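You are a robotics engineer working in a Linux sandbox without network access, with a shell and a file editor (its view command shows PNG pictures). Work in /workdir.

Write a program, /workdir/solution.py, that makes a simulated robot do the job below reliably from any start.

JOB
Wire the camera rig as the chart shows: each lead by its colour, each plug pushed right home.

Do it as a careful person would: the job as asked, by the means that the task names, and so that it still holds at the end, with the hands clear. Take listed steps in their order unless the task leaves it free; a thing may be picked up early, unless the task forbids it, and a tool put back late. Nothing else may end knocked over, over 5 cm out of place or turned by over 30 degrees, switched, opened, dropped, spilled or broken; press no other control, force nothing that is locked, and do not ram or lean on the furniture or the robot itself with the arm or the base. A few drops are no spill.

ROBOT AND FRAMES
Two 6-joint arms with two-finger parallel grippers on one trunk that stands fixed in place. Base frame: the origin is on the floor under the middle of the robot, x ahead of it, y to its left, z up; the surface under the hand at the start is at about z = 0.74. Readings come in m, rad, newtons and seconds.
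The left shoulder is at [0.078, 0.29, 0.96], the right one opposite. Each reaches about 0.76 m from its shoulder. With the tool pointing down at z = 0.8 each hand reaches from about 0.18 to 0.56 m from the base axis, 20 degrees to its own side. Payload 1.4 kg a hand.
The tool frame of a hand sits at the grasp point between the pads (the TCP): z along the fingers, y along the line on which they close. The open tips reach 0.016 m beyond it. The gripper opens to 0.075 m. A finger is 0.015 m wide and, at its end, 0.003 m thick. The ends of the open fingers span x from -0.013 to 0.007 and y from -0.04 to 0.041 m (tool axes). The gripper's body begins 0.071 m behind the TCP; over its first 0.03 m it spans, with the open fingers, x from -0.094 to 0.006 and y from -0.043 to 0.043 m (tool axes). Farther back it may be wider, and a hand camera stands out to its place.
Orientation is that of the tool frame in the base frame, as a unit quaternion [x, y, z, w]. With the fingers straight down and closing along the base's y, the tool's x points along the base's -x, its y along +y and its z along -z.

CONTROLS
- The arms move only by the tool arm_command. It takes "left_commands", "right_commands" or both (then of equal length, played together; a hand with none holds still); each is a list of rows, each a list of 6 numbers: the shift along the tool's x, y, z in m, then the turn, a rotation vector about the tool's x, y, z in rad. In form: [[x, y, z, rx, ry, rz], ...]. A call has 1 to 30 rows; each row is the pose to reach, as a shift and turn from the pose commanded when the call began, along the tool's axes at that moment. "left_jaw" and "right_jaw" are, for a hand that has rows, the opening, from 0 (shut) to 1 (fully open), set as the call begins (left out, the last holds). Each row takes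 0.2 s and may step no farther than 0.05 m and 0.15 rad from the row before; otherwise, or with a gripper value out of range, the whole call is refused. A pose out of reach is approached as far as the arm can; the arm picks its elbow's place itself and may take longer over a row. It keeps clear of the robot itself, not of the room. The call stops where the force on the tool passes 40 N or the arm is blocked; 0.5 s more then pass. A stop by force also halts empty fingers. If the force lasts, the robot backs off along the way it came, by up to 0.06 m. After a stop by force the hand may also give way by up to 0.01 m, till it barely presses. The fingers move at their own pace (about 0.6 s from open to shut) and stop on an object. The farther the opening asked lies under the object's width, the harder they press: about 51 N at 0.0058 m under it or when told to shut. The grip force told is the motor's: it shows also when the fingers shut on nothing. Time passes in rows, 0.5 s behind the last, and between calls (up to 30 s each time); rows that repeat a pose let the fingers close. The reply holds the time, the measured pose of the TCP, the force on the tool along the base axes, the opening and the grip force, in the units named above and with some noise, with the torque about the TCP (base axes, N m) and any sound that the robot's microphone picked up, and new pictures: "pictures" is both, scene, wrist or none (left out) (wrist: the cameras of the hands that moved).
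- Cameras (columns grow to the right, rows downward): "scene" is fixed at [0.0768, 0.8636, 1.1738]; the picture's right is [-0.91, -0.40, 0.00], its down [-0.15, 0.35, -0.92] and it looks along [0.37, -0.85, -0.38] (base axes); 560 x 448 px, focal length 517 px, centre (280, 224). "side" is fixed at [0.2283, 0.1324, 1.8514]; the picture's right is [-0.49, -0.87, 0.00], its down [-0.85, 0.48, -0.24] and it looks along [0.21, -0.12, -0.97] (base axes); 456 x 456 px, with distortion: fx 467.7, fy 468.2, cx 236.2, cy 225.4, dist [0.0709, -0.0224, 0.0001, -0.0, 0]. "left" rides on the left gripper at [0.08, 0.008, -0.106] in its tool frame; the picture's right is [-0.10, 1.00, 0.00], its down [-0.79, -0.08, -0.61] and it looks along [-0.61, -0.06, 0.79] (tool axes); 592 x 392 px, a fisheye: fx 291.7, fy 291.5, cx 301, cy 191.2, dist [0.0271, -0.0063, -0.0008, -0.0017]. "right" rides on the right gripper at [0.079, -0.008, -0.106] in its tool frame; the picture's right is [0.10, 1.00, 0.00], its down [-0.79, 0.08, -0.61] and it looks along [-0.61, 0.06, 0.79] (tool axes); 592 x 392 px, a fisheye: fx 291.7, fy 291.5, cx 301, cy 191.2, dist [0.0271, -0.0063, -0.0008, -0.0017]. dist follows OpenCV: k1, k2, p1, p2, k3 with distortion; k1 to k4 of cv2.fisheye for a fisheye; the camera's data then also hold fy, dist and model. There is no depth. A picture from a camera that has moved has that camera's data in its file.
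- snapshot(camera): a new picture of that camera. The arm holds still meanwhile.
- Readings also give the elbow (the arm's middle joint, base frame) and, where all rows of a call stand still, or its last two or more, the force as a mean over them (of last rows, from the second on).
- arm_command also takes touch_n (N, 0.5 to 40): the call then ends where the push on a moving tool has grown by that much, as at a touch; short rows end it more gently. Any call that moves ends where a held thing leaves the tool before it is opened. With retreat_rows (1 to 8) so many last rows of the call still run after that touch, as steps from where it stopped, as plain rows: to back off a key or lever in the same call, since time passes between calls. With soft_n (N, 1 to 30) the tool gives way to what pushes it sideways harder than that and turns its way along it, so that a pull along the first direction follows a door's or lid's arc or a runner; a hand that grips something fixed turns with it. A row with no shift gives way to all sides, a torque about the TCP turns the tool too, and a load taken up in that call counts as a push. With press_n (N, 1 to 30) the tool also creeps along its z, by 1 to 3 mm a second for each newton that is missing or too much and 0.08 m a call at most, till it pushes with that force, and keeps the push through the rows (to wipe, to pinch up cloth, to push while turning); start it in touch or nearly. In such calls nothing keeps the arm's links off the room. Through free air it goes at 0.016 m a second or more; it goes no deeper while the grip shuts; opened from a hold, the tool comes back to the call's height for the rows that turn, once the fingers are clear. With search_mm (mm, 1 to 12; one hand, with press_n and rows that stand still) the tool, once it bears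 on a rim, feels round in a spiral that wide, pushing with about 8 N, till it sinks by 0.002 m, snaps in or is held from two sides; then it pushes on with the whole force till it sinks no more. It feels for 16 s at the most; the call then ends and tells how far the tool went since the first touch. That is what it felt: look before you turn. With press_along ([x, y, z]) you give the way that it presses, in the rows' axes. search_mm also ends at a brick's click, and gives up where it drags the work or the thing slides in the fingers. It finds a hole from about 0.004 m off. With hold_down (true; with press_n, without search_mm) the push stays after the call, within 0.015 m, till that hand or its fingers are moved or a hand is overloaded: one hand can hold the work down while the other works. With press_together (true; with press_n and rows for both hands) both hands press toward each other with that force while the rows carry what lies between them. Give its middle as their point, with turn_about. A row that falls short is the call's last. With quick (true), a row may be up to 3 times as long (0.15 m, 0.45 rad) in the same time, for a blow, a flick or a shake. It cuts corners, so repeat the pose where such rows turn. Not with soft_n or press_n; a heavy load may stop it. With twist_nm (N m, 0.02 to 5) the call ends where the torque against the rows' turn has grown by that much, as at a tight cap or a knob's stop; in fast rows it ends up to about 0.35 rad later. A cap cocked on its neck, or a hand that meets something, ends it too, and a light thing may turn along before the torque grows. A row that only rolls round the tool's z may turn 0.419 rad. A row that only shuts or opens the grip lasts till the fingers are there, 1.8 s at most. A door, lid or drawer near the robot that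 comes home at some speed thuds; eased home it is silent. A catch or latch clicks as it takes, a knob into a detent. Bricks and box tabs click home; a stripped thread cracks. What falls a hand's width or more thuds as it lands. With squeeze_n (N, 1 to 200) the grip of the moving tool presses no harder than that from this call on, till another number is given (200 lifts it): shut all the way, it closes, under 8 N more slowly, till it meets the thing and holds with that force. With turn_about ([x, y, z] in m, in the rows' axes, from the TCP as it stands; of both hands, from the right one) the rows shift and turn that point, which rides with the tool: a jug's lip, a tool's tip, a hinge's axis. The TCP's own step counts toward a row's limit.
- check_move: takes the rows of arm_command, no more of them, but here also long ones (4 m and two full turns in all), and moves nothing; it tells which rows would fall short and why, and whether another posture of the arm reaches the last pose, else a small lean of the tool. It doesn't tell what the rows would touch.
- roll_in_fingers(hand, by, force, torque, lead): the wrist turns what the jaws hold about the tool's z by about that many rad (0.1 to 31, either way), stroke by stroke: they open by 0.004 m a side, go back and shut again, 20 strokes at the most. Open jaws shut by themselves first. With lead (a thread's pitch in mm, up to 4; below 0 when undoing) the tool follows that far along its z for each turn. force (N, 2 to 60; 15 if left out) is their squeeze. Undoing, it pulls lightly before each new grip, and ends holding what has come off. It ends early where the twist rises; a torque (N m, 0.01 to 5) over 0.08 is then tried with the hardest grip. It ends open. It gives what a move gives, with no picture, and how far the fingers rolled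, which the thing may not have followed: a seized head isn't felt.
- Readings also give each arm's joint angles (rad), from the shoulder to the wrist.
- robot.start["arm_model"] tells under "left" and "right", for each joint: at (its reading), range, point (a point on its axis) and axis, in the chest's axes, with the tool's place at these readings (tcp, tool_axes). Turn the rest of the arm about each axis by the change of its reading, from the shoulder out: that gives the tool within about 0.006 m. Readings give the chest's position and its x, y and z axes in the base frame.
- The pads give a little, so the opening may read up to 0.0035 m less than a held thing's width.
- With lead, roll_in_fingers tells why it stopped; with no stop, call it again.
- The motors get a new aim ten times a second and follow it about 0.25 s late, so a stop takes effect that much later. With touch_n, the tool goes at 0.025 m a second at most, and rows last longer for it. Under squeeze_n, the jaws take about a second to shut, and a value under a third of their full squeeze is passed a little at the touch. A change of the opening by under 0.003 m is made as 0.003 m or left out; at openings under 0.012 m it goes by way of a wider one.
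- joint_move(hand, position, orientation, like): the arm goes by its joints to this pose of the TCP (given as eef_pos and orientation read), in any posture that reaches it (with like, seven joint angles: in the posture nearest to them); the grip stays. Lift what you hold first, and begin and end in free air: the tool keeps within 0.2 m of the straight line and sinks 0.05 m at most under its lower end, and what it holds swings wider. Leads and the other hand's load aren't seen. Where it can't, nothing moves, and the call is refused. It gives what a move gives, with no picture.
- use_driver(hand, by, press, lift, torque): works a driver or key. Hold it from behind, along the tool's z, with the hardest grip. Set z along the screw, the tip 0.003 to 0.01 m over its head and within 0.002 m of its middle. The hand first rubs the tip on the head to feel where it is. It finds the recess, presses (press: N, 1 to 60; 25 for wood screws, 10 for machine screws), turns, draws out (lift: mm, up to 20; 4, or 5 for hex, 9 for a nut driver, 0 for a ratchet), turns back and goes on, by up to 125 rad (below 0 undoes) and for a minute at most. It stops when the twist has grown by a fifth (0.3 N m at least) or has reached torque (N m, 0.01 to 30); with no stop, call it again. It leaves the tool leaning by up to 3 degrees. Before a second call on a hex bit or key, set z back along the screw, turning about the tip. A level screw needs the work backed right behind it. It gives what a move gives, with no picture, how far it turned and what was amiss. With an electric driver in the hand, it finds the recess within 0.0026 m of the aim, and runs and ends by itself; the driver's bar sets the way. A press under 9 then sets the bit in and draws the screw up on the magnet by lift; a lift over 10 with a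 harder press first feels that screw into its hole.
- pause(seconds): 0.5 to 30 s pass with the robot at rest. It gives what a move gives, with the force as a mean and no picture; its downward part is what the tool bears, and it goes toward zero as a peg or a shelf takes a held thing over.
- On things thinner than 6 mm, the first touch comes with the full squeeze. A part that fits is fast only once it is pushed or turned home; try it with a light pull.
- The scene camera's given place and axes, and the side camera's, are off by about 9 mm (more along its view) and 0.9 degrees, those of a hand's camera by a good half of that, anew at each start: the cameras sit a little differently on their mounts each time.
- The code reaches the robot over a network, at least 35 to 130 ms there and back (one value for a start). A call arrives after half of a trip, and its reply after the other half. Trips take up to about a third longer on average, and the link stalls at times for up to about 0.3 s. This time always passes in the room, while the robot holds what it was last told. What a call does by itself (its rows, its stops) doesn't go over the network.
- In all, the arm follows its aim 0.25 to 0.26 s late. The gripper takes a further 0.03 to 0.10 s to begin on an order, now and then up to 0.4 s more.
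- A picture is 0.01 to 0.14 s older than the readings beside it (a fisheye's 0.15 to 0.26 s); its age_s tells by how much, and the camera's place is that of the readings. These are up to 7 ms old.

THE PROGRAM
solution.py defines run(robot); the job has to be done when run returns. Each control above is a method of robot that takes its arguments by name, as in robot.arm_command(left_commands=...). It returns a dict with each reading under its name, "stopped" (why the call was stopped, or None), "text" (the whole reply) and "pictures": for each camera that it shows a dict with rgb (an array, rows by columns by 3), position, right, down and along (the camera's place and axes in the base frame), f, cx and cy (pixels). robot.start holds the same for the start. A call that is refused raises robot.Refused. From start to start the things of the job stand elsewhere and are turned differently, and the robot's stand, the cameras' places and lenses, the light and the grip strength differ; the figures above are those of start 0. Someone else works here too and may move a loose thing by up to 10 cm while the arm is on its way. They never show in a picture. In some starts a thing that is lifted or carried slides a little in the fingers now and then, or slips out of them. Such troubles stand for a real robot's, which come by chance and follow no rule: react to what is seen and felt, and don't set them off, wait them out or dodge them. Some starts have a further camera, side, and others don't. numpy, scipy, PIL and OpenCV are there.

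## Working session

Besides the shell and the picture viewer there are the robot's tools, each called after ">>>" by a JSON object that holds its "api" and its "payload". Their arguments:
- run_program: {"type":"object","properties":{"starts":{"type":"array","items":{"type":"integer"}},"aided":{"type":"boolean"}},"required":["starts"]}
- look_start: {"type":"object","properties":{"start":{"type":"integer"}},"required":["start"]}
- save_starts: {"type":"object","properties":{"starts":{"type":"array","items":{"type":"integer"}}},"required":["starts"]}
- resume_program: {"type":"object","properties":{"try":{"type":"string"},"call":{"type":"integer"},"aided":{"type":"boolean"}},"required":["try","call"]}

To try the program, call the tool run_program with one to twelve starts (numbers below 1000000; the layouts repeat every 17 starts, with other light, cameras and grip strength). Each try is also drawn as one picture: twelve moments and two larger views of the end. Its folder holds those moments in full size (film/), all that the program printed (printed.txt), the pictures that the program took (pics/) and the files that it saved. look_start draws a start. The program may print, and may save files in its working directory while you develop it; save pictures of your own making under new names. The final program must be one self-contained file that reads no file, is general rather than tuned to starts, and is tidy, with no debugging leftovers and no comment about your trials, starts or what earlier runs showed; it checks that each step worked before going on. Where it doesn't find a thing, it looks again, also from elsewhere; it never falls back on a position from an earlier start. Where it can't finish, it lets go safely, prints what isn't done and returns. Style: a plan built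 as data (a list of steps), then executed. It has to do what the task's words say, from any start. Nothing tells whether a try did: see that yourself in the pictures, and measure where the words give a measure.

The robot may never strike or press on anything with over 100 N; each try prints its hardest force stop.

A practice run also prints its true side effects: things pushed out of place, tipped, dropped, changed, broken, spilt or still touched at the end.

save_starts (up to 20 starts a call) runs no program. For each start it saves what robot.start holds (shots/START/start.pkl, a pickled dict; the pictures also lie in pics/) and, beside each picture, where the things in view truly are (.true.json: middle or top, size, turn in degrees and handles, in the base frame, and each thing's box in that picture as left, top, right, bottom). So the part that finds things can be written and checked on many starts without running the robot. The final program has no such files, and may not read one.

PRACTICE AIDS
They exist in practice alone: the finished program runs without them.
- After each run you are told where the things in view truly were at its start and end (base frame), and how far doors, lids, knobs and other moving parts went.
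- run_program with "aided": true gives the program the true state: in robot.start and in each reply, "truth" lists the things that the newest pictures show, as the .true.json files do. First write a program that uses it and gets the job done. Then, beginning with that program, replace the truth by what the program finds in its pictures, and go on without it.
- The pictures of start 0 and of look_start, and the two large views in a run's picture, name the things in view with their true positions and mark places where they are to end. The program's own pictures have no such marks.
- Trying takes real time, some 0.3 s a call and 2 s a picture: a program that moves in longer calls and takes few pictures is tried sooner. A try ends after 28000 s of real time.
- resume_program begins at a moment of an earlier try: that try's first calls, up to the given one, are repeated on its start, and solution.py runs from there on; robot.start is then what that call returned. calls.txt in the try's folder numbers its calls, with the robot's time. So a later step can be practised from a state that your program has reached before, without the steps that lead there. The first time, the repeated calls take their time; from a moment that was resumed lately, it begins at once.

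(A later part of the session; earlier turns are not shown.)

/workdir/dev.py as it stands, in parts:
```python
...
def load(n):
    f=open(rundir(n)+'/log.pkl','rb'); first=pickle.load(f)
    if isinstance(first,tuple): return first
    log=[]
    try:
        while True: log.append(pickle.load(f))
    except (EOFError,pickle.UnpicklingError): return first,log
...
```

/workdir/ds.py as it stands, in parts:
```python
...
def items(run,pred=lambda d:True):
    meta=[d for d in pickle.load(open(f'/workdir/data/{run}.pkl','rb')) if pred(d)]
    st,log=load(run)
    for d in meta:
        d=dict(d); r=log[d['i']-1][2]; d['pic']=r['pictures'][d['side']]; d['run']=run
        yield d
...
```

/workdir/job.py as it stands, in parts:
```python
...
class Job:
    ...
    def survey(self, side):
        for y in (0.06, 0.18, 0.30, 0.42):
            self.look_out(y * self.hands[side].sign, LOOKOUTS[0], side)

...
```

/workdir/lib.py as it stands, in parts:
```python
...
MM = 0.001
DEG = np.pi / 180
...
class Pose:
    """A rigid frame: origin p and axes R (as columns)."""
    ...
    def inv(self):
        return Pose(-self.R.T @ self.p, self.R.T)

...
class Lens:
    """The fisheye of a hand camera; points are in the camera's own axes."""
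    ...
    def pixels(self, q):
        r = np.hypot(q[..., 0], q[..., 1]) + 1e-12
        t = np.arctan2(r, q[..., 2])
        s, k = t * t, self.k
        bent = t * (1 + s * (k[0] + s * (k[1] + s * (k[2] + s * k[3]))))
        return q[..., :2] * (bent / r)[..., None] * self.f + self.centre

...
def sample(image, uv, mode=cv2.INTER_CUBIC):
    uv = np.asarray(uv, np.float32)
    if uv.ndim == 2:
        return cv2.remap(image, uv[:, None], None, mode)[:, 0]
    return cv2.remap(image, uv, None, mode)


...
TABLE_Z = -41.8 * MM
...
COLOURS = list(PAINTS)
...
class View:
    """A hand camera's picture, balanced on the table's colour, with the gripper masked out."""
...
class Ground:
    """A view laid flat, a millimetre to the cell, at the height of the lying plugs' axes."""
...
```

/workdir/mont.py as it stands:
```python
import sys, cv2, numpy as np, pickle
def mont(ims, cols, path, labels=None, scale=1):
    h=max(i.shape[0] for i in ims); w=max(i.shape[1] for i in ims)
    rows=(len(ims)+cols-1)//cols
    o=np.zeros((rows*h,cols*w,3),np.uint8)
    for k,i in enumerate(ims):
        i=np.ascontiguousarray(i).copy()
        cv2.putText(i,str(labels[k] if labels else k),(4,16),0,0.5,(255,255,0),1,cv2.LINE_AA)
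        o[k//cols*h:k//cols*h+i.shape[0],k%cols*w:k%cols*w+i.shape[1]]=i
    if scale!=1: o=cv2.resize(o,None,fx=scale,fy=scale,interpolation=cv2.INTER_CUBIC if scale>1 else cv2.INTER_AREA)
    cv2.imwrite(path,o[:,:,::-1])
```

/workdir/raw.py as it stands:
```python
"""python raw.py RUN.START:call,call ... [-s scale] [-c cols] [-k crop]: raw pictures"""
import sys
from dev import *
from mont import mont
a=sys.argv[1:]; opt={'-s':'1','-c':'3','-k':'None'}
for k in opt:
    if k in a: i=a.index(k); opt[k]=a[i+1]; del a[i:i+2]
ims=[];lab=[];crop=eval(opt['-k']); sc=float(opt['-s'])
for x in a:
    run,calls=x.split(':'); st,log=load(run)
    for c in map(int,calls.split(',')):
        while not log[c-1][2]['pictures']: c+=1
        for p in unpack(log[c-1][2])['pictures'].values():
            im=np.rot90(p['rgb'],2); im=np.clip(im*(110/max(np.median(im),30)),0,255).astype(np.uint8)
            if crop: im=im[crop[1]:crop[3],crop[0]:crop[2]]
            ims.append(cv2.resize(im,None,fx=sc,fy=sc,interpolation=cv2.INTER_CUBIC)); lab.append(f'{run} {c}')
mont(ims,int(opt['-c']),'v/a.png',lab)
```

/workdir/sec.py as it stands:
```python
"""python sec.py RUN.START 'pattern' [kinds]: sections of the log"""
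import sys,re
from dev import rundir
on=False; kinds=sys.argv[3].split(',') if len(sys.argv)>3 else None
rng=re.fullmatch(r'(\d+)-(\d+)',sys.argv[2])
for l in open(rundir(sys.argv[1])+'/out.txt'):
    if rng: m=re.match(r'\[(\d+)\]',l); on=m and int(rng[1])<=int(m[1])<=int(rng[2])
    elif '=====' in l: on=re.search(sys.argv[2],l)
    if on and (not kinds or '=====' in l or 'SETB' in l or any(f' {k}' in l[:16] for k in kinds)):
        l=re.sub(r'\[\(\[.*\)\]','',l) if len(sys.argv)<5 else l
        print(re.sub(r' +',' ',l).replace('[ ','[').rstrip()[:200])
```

```bash
cd /workdir && cat > t21.py <<'EOF'
import pickle,sys
from lib import *
from mont import mont
S=pickle.load(open('data/survey.pkl','rb'))
def mosaic(V,res=1.5):
    xs=np.arange(0.03,-0.33,-res*MM); ys=np.arange(0.56,-0.56,-res*MM)
    grid=np.stack(np.broadcast_arrays(xs[:,None],ys[None],TABLE_Z+0.003),-1)
    best=np.full(grid.shape[:2],9.0); im=np.zeros(grid.shape,np.float32)
    for v in V:
        L=Lens.__new__(Lens); L.f,L.centre,L.k=v['lens']; cam=Pose(*v['cam'])
        uv=L.pixels(cam.inv()@grid); ok=sample(v['free'],uv,cv2.INTER_NEAREST)>0
        d=np.where(ok,np.linalg.norm(grid-cam.p,axis=2),9)
        m=d<best; im[m]=sample(v['rgb'].astype(np.float32),uv,cv2.INTER_LINEAR)[m]; best=np.minimum(best,d)
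    return np.clip(im*1.4,0,255).astype(np.uint8)
if __name__=='__main__':
    ks=[k for k in S if S[k]]
    mont([mosaic(S[k]) for k in ks],2,'v/a.png',ks)
EOF
python t21.py
```

```text
(no output)
```

View /workdir/v/a.png

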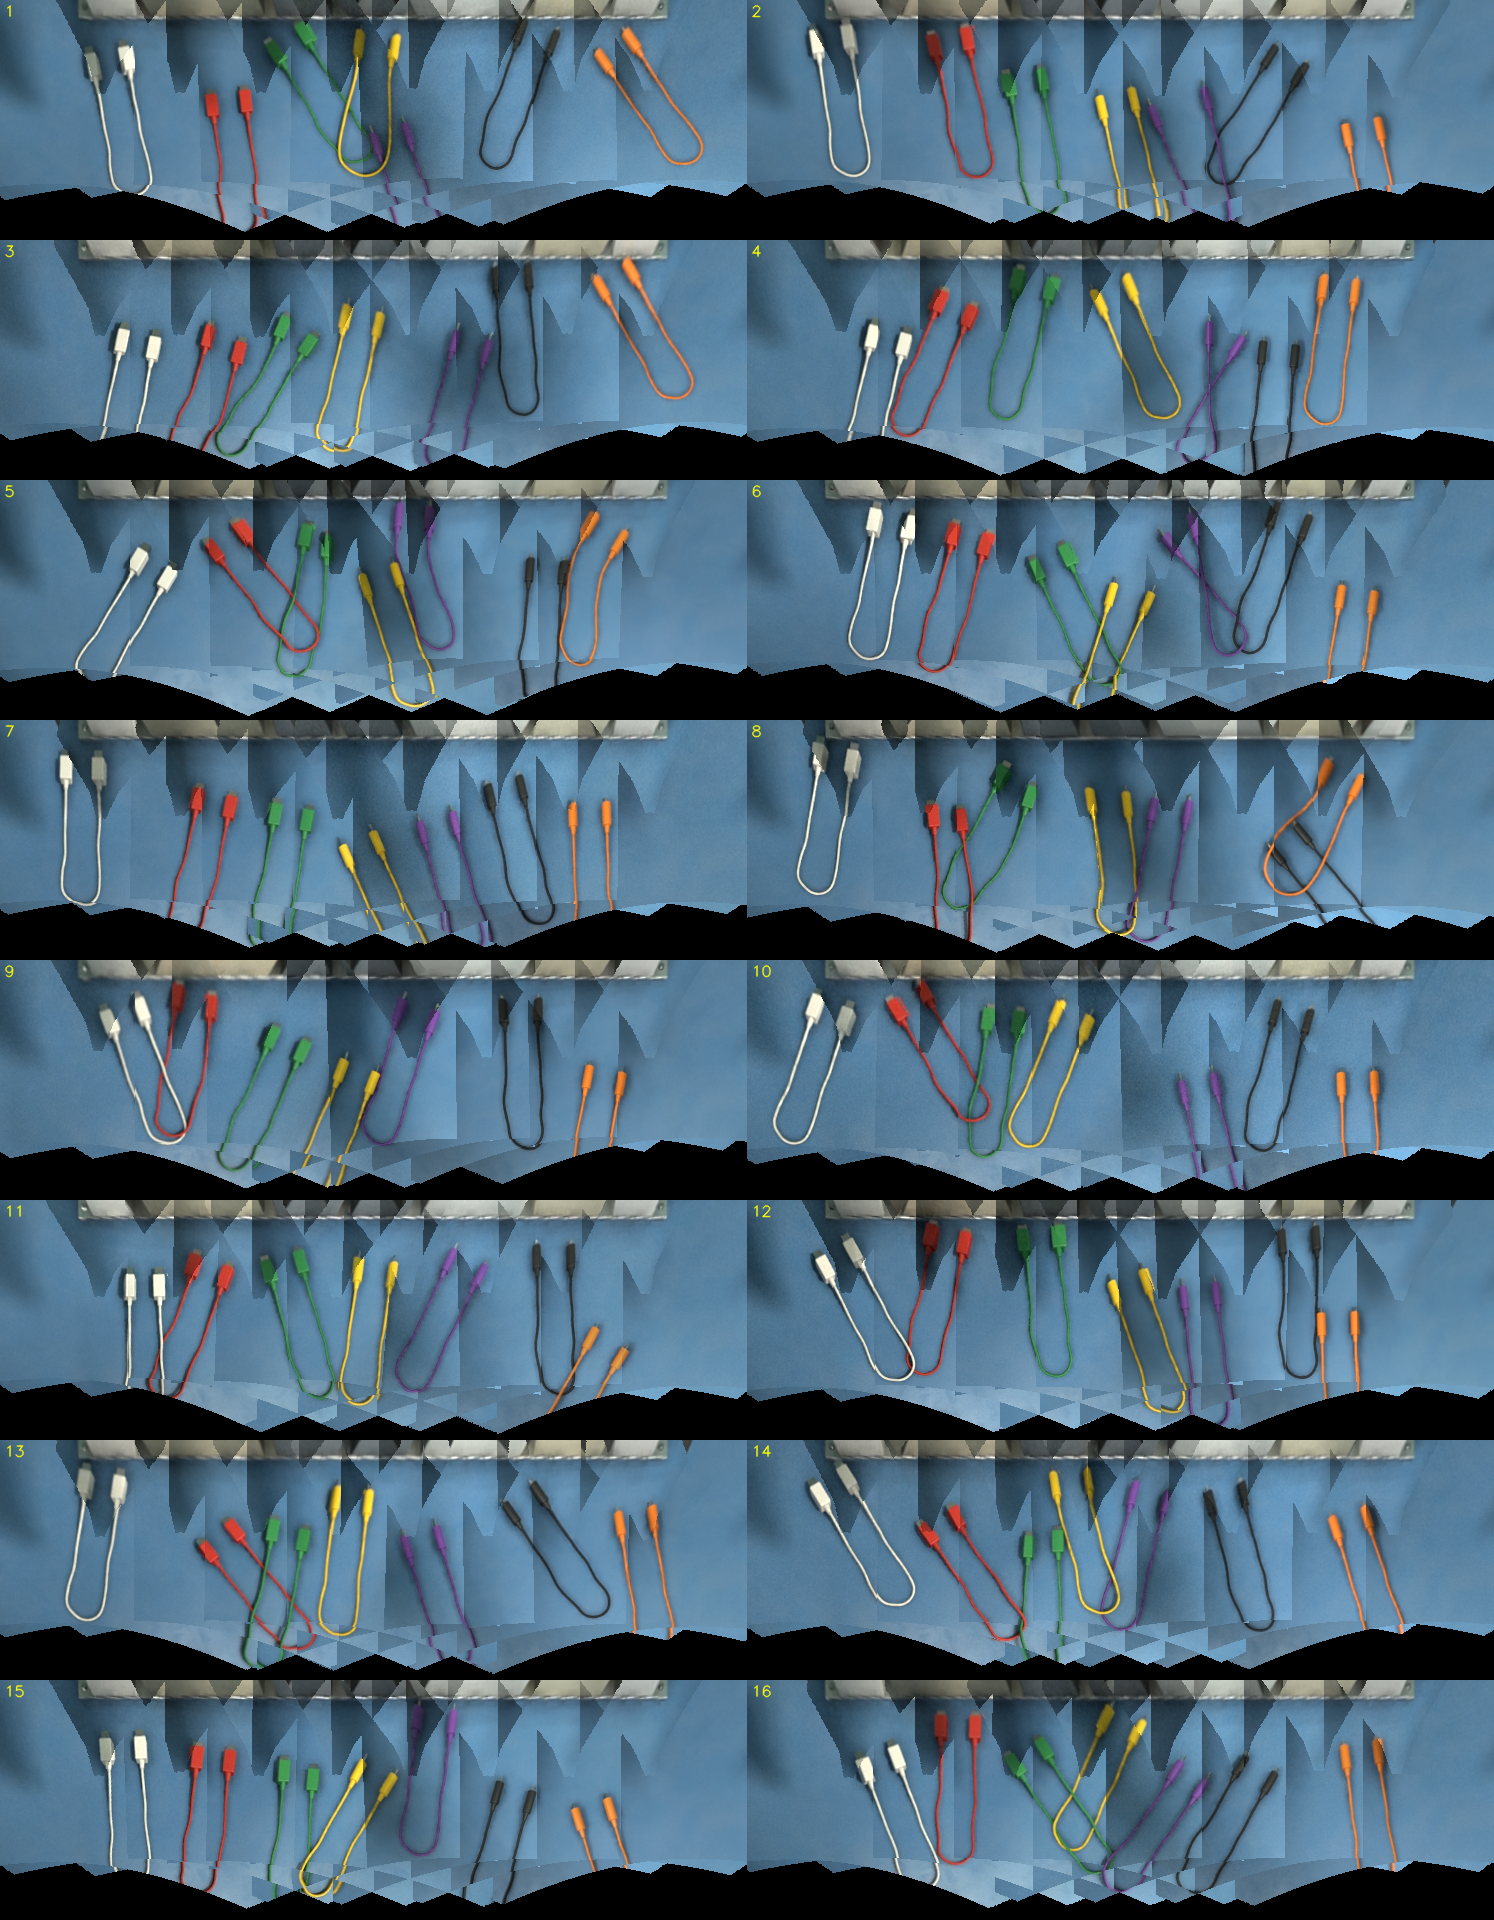

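```bash
cd /workdir && python raw.py 23.11:210,214,222,226,233,235,240,244,249,253,255,257,258,263,265 -c 3 && python sec.py 23.11 209-277 note,tow,put,seat | cut -c1-170
```

```text
[209] seat RECORDER/CAM B 20 [1.3 -0.0 -0.8 -0.2 -1.0 0.3] 1.0 1.0 [1.3 1.0]
[209] note 20 [0.3 0.1 1.0 -0.0 -0.2 0.0]
[209] ===== red CAMERA A/DATA [-79.2 234.5 -36.0 0.0 0.0 -6.7] try 1
[210] note 17 [0.2 -0.4 0.2 -0.1 -0.1 0.1] re(-56,264,-19 s0.89 c0.08 v0.00 t9) re(-79,235,-8 s0.88 c0.04 v0.00 t6) wh(-87,321,2 s0.90 c0.00 v0.00 t3) wh(-87,364,1 s0.92 
[221] seat CAMERA A/DATA 21 [1.0 -0.1 -0.2 0.2 -0.1 -0.2] 1.0 1.0 [1.0 0.7]
[221] note 21 [0.3 0.6 0.7 0.0 -0.1 -0.1] re(-52,267,-12 s0.88 c0.00 v0.00 t1)
[221] ===== red RECORDER/CAM A [-52.3 267.3 -36.0 0.0 0.0 -11.8] try 1
[222] note 16 [0.1 0.3 0.2 -0.4 -0.0 0.3] re(-53,268,-13 s0.85 c0.08 v0.00 t6)
[234] seat RECORDER/CAM A 18 [1.2 -0.2 -0.7 0.2 -1.2 -0.2] 1.0 1.0 [1.2 1.0]
[234] note 18 [-0.0 0.3 0.4 0.0 -0.0 -0.1] wh(-32,269,23 s0.74 c0.38 v0.00 t4)
[234] ===== white NETWORK/LAN [-86.8 364.5 -34.9 0.0 0.0 0.5] try 1
[235] note 8 [-0.2 -0.4 -0.0 -0.4 0.0 0.2] wh(-88,370,26 s0.83 c0.00 v0.00 t10) wh(-35,270,45 s0.80 c0.00 v0.00 t14)
[254] seat NETWORK/LAN 12 [0.4 -0.2 -0.2 0.4 -1.5 -0.0] 0.79 1.0 [0.4 0.2]
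[254] note 12 [0.3 -0.1 0.7 -0.0 -0.2 -0.1] wh(-26,278,22 s0.80 c0.00 v0.00 t12)
[254] ===== white RECORDER/LAN [-26.1 278.1 -34.7 0.0 0.0 22.3] try 1
[255] note 8 [0.3 0.3 0.5 0.3 -0.2 -0.3] wh(-25,278,14 s0.81 c0.00 v0.00 t7)
[255] tow white left [-25.3 278.0 -34.8 0.0 0.0 14.2] [-43.0 0.0 0.0 0.0 0.0 0.0] 24 False 0.0
[258] put down [-65.0 294.0 -34.8 0.0 0.0 0.0]
[263] note 10 [0.5 0.3 -0.3 -0.0 -0.1 -0.0] wh(-62,259,7 s0.82 c0.35 v0.00 t8)
[264] note 15 [-0.1 0.1 -0.0 0.1 0.0 -0.1] wh(-63,258,6 s0.82 c0.26 v0.00 t6)
[264] ===== white RECORDER/LAN [-62.5 258.4 -34.9 0.0 0.0 5.9] try 2
[265] note 16 [-0.0 0.1 -0.0 0.0 0.0 -0.1] wh(-63,258,6 s0.83 c0.27 v0.00 t6)
[272] SETBACK insert the plug has shifted in the fingers
[273] put down [-65.0 288.7 -34.8 0.0 0.0 0.0]
[277] ===== white RECORDER/LAN [-65.0 288.7 -34.8 0.0 0.0 0.0] try 3
```

View /workdir/v/a.png

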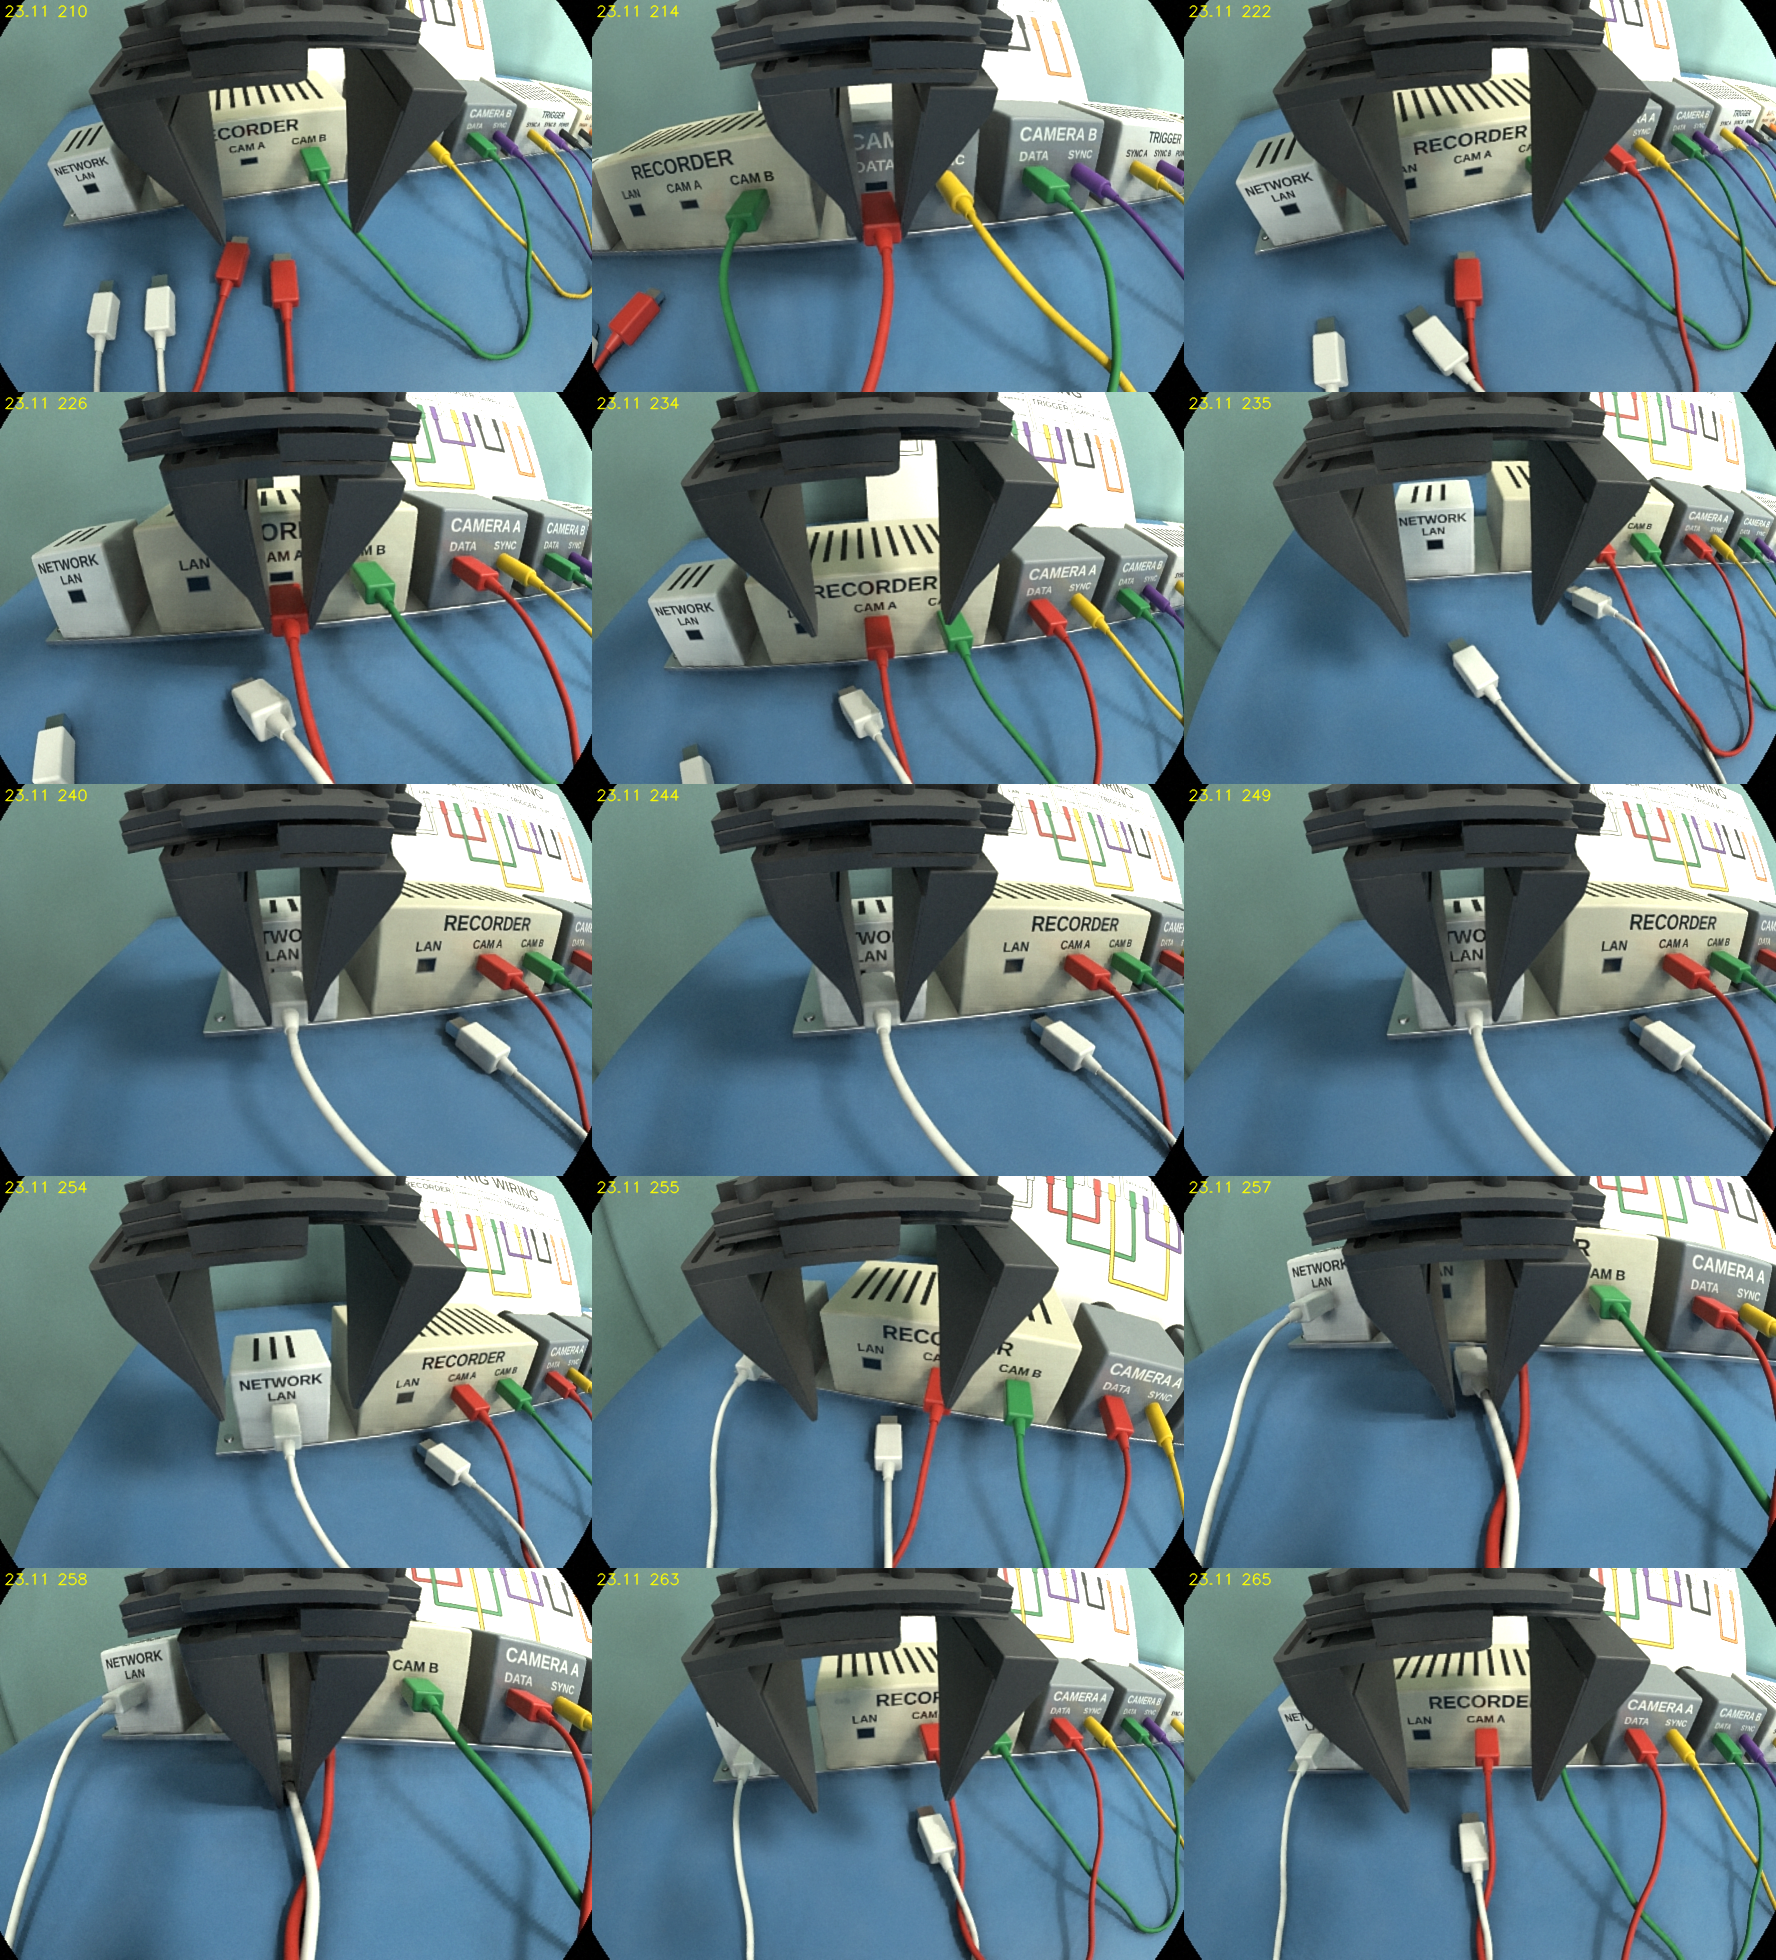

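```bash
cd /workdir && python raw.py 23.11:268,271,277,290 23.16:341,351,356,372,381 23.9:167,176,186,191,200,206 -c 3 && python sec.py 23.16 340-384 note,tow,put,seat,'!!' | cut -c1-150 | tail -22;  python sec.py 23.9 166-215 note,tow,put,'!!' | cut -c1-150; grep -h width runs/023_start16/out.txt | cut -c1-22 | tr '\n' ' '
```

```text
[372] seat RECORDER/CAM B 23 [-1.6 0.0 -0.0 0.0 -0.1 -0.0] 0.01 0.0 [-1.6 -6.0]
[372] seat CAMERA A/DATA 23 [-2.1 -0.1 -0.0 0.0 -0.1 0.4] 0.06 0.0 [-2.1 -5.9]
[372] seat CAMERA A/SYNC 23 [0.8 -0.3 -0.5 -0.0 -1.8 0.5] 0.97 1.0 [0.8 0.7]
[372] seat CAMERA B/DATA 23 [0.0 -0.0 -0.3 -0.1 -3.2 -0.9] 1.0 1.0 [0.0 -4.9]
[373] seat CAMERA A/DATA 22 [-1.9 -0.7 -0.1 0.0 -0.4 2.1] 0.07 0.0 [-1.9 -10.2]
[374] seat CAMERA A/DATA 20 [-1.7 -0.1 -0.0 0.0 -0.1 0.1] 0.04 0.0 [-1.7 -5.9]
[376] seat CAMERA B/SYNC 20 [0.6 -0.1 -0.1 -0.0 -1.4 0.4] 0.96 1.0 [0.7 0.6]
[376] seat TRIGGER/SYNC A 20 [0.9 0.1 -0.6 0.0 -0.9 -0.4] 0.99 1.0 [0.9 0.8]
[376] seat TRIGGER/SYNC B 20 [0.5 -0.3 -0.6 -0.2 1.4 -0.9] 0.81 1.0 [0.7 0.5]
[376] seat TRIGGER/POWER 20 [1.2 -0.3 -0.7 0.0 -1.4 -0.8] 0.98 1.0 [1.2 1.1]
[377] seat SUPPLY/TRIGGER 9 [1.1 0.2 -0.7 0.2 -0.1 0.6] 1.0 1.0 [1.1 1.0]
[377] seat SUPPLY/LAMP 9 [0.7 0.0 -0.2 -0.0 0.2 0.5] 1.0 1.0 [0.7 0.6]
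[377] seat LAMP/POWER 9 [0.9 -0.3 -0.4 -0.2 0.8 0.1] 1.0 1.0 [0.9 0.8]
[377] ===== search red
[379] note 10 [0.6 -0.9 0.4 -0.1 -0.4 -0.1] gr(-134,178,73 s0.78 c0.00 v0.00 t14)
[380] note 13 [-0.1 0.4 0.5 -0.2 -0.0 0.2] gr(-134,178,73 s0.75 c0.00 v0.00 t14) re(-29,124,102 s0.62 c0.00 v0.00 t14)
[380] ===== red CAMERA A/DATA [-28.9 123.8 -35.8 0.0 0.0 102.3] try 2
[381] note 13 [-0.7 -0.5 -1.4 0.4 0.1 -0.0] gr(-132,175,73 s0.74 c0.00 v0.00 t4)
[381] SETBACK approach there is no way to take hold of the plug
[383] ===== red CAMERA A/DATA [-28.9 123.8 -35.8 0.0 0.0 102.3] try 3
[384] note 12 [-0.1 0.1 0.0 0.1 0.0 0.0] gr(-132,175,72 s0.74 c0.00 v0.00 t4)
[384] SETBACK approach there is no way to take hold of the plug
[166] note 21 [-0.0 -0.0 0.6 0.0 -0.1 0.1] re(-11,292,-5 s0.80 c0.00 v0.00 t9) wh(-40,348,36 s0.74 c0.00 v0.00 t7) wh(-40,348,37 s0.61 c0.00 v0.00 t7)
[166] ===== red RECORDER/CAM A [-11.0 292.5 -35.7 0.0 0.0 -4.5] try 1
[167] note 14 [0.9 -1.4 1.4 -0.4 -0.3 0.5] re(-11,292,-6 s0.82 c0.13 v0.00 t8) wh(-54,400,23 s0.83 c0.00 v0.00 t4) wh(-40,348,37 s0.82 c0.00 v0.00 t10
[167] tow red left [-11.0 291.7 -35.7 0.0 0.0 -6.2] [-29.0 0.0 0.0 0.0 0.0 0.0] 35 False 0.08
[170] put down [-65.0 265.4 -35.8 0.0 0.0 0.0]
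[175] note 20 [0.1 0.4 0.7 0.2 -0.1 0.1] re(-59,284,15 s0.81 c0.51 v0.00 t10) wh(-58,399,33 s0.84 c0.00 v0.00 t11) wh(-64,315,44 s0.86 c0.35 v0.00 t11
[175] ===== red RECORDER/CAM A [-59.3 283.9 -35.9 0.0 0.0 15.4] try 2
[176] note 9 [0.0 -0.1 0.2 -0.1 0.0 -0.0] re(-59,284,16 s0.84 c0.50 v0.00 t8) wh(-58,398,33 s0.85 c0.00 v0.00 t13) wh(-63,315,43 s0.85 c0.42 v0.00 t10
[176] tow red left [-59.2 283.9 -35.9 0.0 0.0 15.5] [-56.0 0.0 -2.9 0.0 0.0 0.0] 24 False 0.06
[180] put down [-105.0 311.6 -35.8 0.0 0.0 0.0]
[185] note 9 [0.4 -0.4 -0.0 -0.2 -0.1 0.1] re(-101,318,20 s0.77 c0.53 v0.00 t14) wh(-104,375,25 s0.77 c0.38 v0.00 t9) wh(-113,350,56 s0.77 c0.25 v0.00
[185] ===== red RECORDER/CAM A [-101.4 318.3 -35.8 0.0 0.0 20.4] try 3
[186] note 12 [-0.2 -0.3 0.6 -0.1 -0.0 0.1] re(-101,318,21 s0.85 c0.49 v0.00 t0) wh(-105,374,25 s0.75 c0.43 v0.00 t10) wh(-112,350,55 s0.74 c0.39 v0.0
[188] SETBACK pick the fingers do not get down beside the plug
[190] ===== red RECORDER/CAM A [-101.3 317.7 -35.9 0.0 0.0 20.9] try 4
[191] note 12 [0.0 -0.2 -0.0 -0.1 -0.0 0.1] re(-99,319,22 s0.83 c0.51 v0.00 t0) wh(-105,375,26 s0.75 c0.32 v0.00 t10) wh(-111,351,58 s0.76 c0.36 v0.00
[191] tow red left [-98.9 318.6 -35.9 0.0 0.0 21.9] [-43.0 0.0 0.0 0.0 0.0 0.0] 24 False 0.1
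[195] put down [-140.0 320.6 -35.8 0.0 0.0 0.0]
[200] note 9 [0.5 0.2 -0.0 -0.0 -0.1 0.1] wh(-144,368,69 s0.77 c0.91 v0.00 t14)
[200] SETBACK look_back the plug is not where it was
[202] ===== search red
[203] note 16 [-0.0 0.2 -1.3 0.7 -0.2 -0.1] wh(-148,380,74 s0.62 c0.46 v0.00 t14)
[204] note 14 [0.1 -0.3 0.7 -0.3 -0.0 0.1]
[205] note 25 [-0.3 0.4 -1.4 0.5 0.1 -0.1] re(-130,348,37 s0.72 c0.31 v0.00 t0)
[205] ===== red RECORDER/CAM A [-130.4 347.9 -35.8 0.0 0.0 36.8] try 5
[206] note 13 [0.6 -1.0 2.0 -0.7 -0.2 0.1] wh(-147,375,71 s0.66 c0.59 v0.00 t10)
[206] tow red left [-130.4 347.9 -35.8 0.0 0.0 36.8] [-43.0 0.0 0.0 0.0 0.0 0.0] 24 False 0.13
[210] put down [-140.0 318.3 -35.8 0.0 0.0 0.0]
[215] note 9 [0.2 0.5 -0.1 -0.0 -0.0 0.1] wh(-140,358,57 s0.67 c0.77 v0.00 t14) wh(-148,375,33 s0.65 c0.43 v0.00 t10)
[215] SETBACK look_back the plug is not where it was
[24] width 0.0113 57.0 [36] width 0.0115 57.4 [48] width 0.0113 57.0 [60] width 0.0113 57.2 [72] width 0.0115 56.7 [81] width 0.0115 57.5 [93] width 0.0115 57.0 [106] width 0.016 57.0 [116] width 0.0113 56. [132] width 0.016 57.3 [142] width 0.0115 57. [151] width 0.0113 56. [165] width 0.0161 56. [228] width 0.0111 57. [235] width 0.0111 57. [243] width 0.0111 56. [252] width 0.0111 57. [259] width 0.0109 57. [266] width 0.016 57.0 [281] width 0.0055 56. [291] width 0.016 57.0 [302] width 0.016 56.8 [317] width 0.016 57.1 [329] width 0.0161 56. [345] width 0.0059 57. [354] width 0.016 56.4 [409] width 0.016 56.6 
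```

View /workdir/v/a.png

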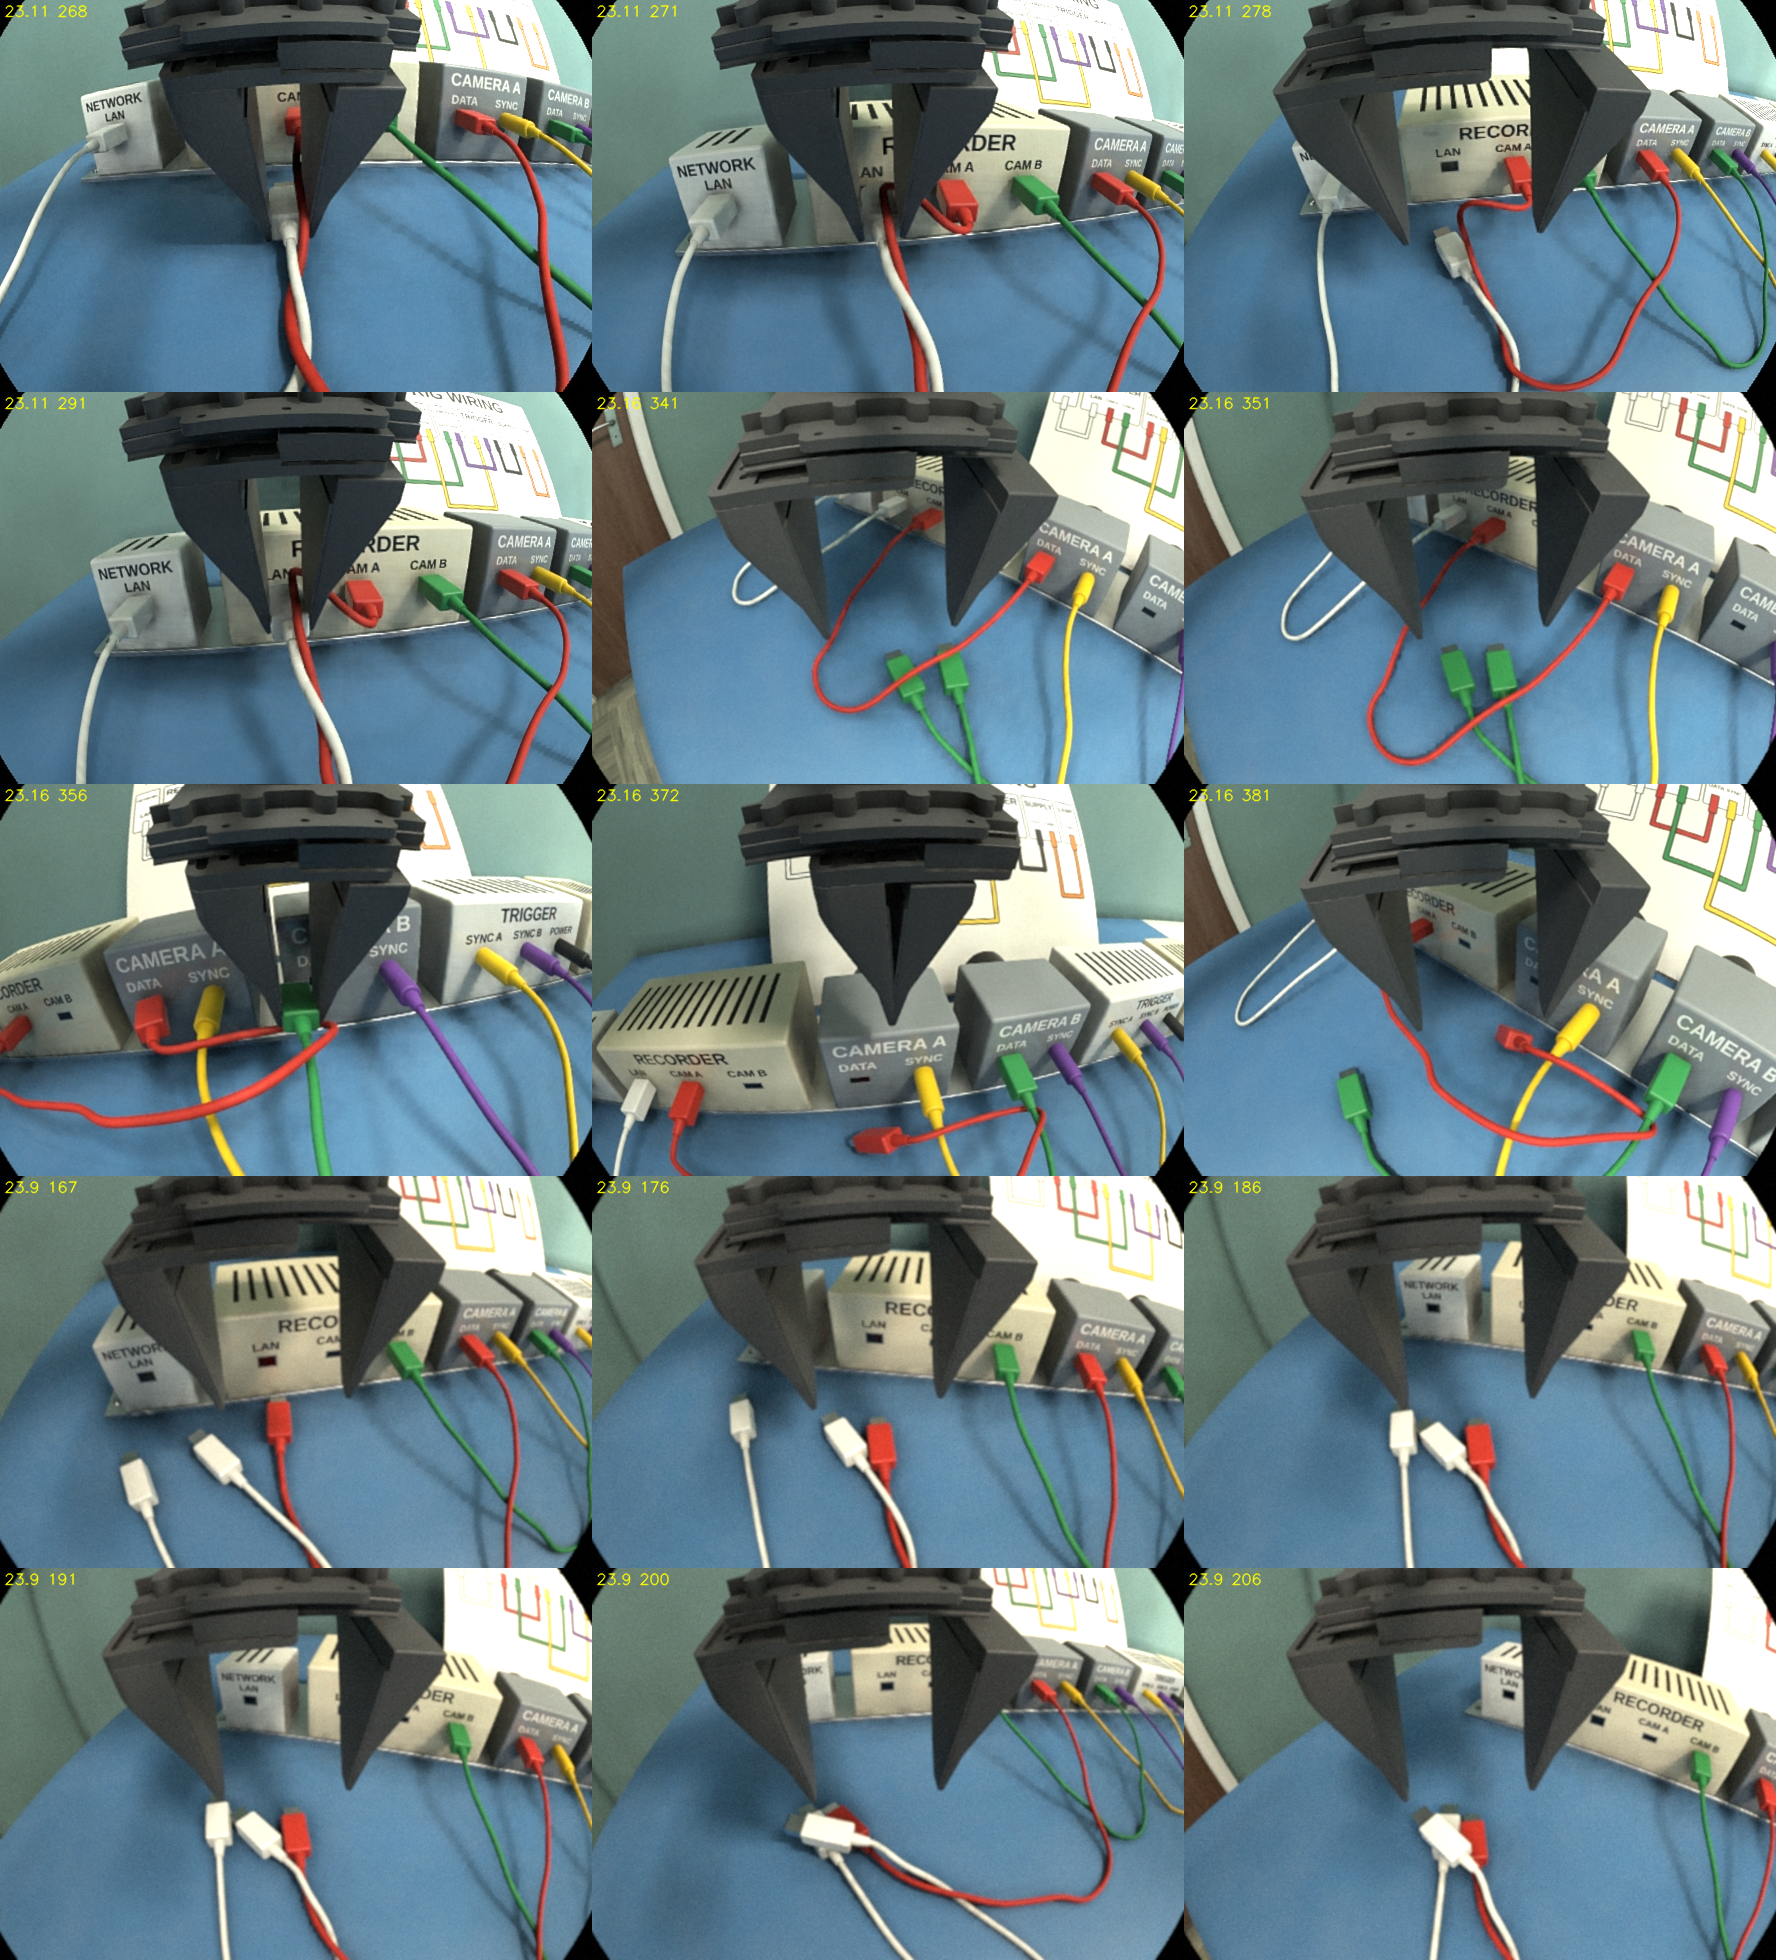

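```bash
cd /workdir && cat > t22.py <<'EOF'
import pickle,sys,time
from lib import *
S=pickle.load(open('data/survey.pkl','rb'))
def mkview(v):
    V=View.__new__(View); L=Lens.__new__(Lens); L.f,L.centre,L.k=v['lens']; V.lens=L; V.camera=Pose(*v['cam'])
    V.rgb=v['rgb'].astype(np.float32); V.free=v['free']; V.open=v['free']; V._paint=None; V.glaring=np.zeros(V.free.shape,bool)
    return V
def crossings(g,upper,lower):
    a,b=((g.paint==COLOURS.index(c))&g.seen&g.before_rig for c in (upper,lower))
    a,b=(cv2.morphologyEx(np.uint8(m),cv2.MORPH_OPEN,np.ones((3,3),np.uint8)) for m in (a,b))
    cells=np.argwhere(a)[:,::-1]
    if not len(cells): return np.zeros((0,2))
    turns=np.arange(0,180,10)*DEG
    ways=np.c_[np.cos(turns),np.sin(turns)]
    hit=np.zeros(len(cells),bool)
    for d in (6,10,14):
        ok=np.ones((len(cells),len(ways)),bool)
        for k in (-d-4,-d,d,d+4):
            ok&=sample(b,cells[:,None]+k*ways,cv2.INTER_NEAREST)>0
        hit|=ok.any(1)
    return cells[hit]*MM+(g.xs[0],g.ys[0])
if __name__=='__main__':
  for s,Vs in S.items():
    G=[Ground(mkview(v)) for v in Vs]; o=[]
    for a,b in itertools.permutations(COLOURS,2):
        n=[crossings(g,a,b) for g in G]
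        if n and max(map(len,n))>0:
            m=max(n,key=len); o.append(f'{a[:2]}/{b[:2]}:{sorted(map(len,n))[:-3:-1]}({m[:,0].mean()*1e3:.0f})')
    print(s,' '.join(o))
EOF
time python t22.py
```

```text
0 Traceback (most recent call last):
  File "/workdir/t22.py", line 26, in <module>
    n=[crossings(g,a,b) for g in G]
       ~~~~~~~~~^^^^^^^
  File "/workdir/t22.py", line 19, in crossings
    ok&=sample(b,cells[:,None]+k*ways,cv2.INTER_NEAREST)>0
        ~~~~~~^^^^^^^^^^^^^^^^^^^^^^^^^^^^^^^^^^^^^^^^^^
  File "/workdir/lib.py", line 99, in sample
    return cv2.remap(image, uv, None, mode)
           ~~~~~~~~~^^^^^^^^^^^^^^^^^^^^^^^
cv2.error: OpenCV(4.12.0) /io/opencv/modules/imgproc/src/imgwarp.cpp:1713: error: (-215:Assertion failed) dst.cols < SHRT_MAX && dst.rows < SHRT_MAX && src.cols < SHRT_MAX && src.rows < SHRT_MAX in function 'remap'


real	0m0.712s
user	0m0.597s
sys	0m0.303s
```

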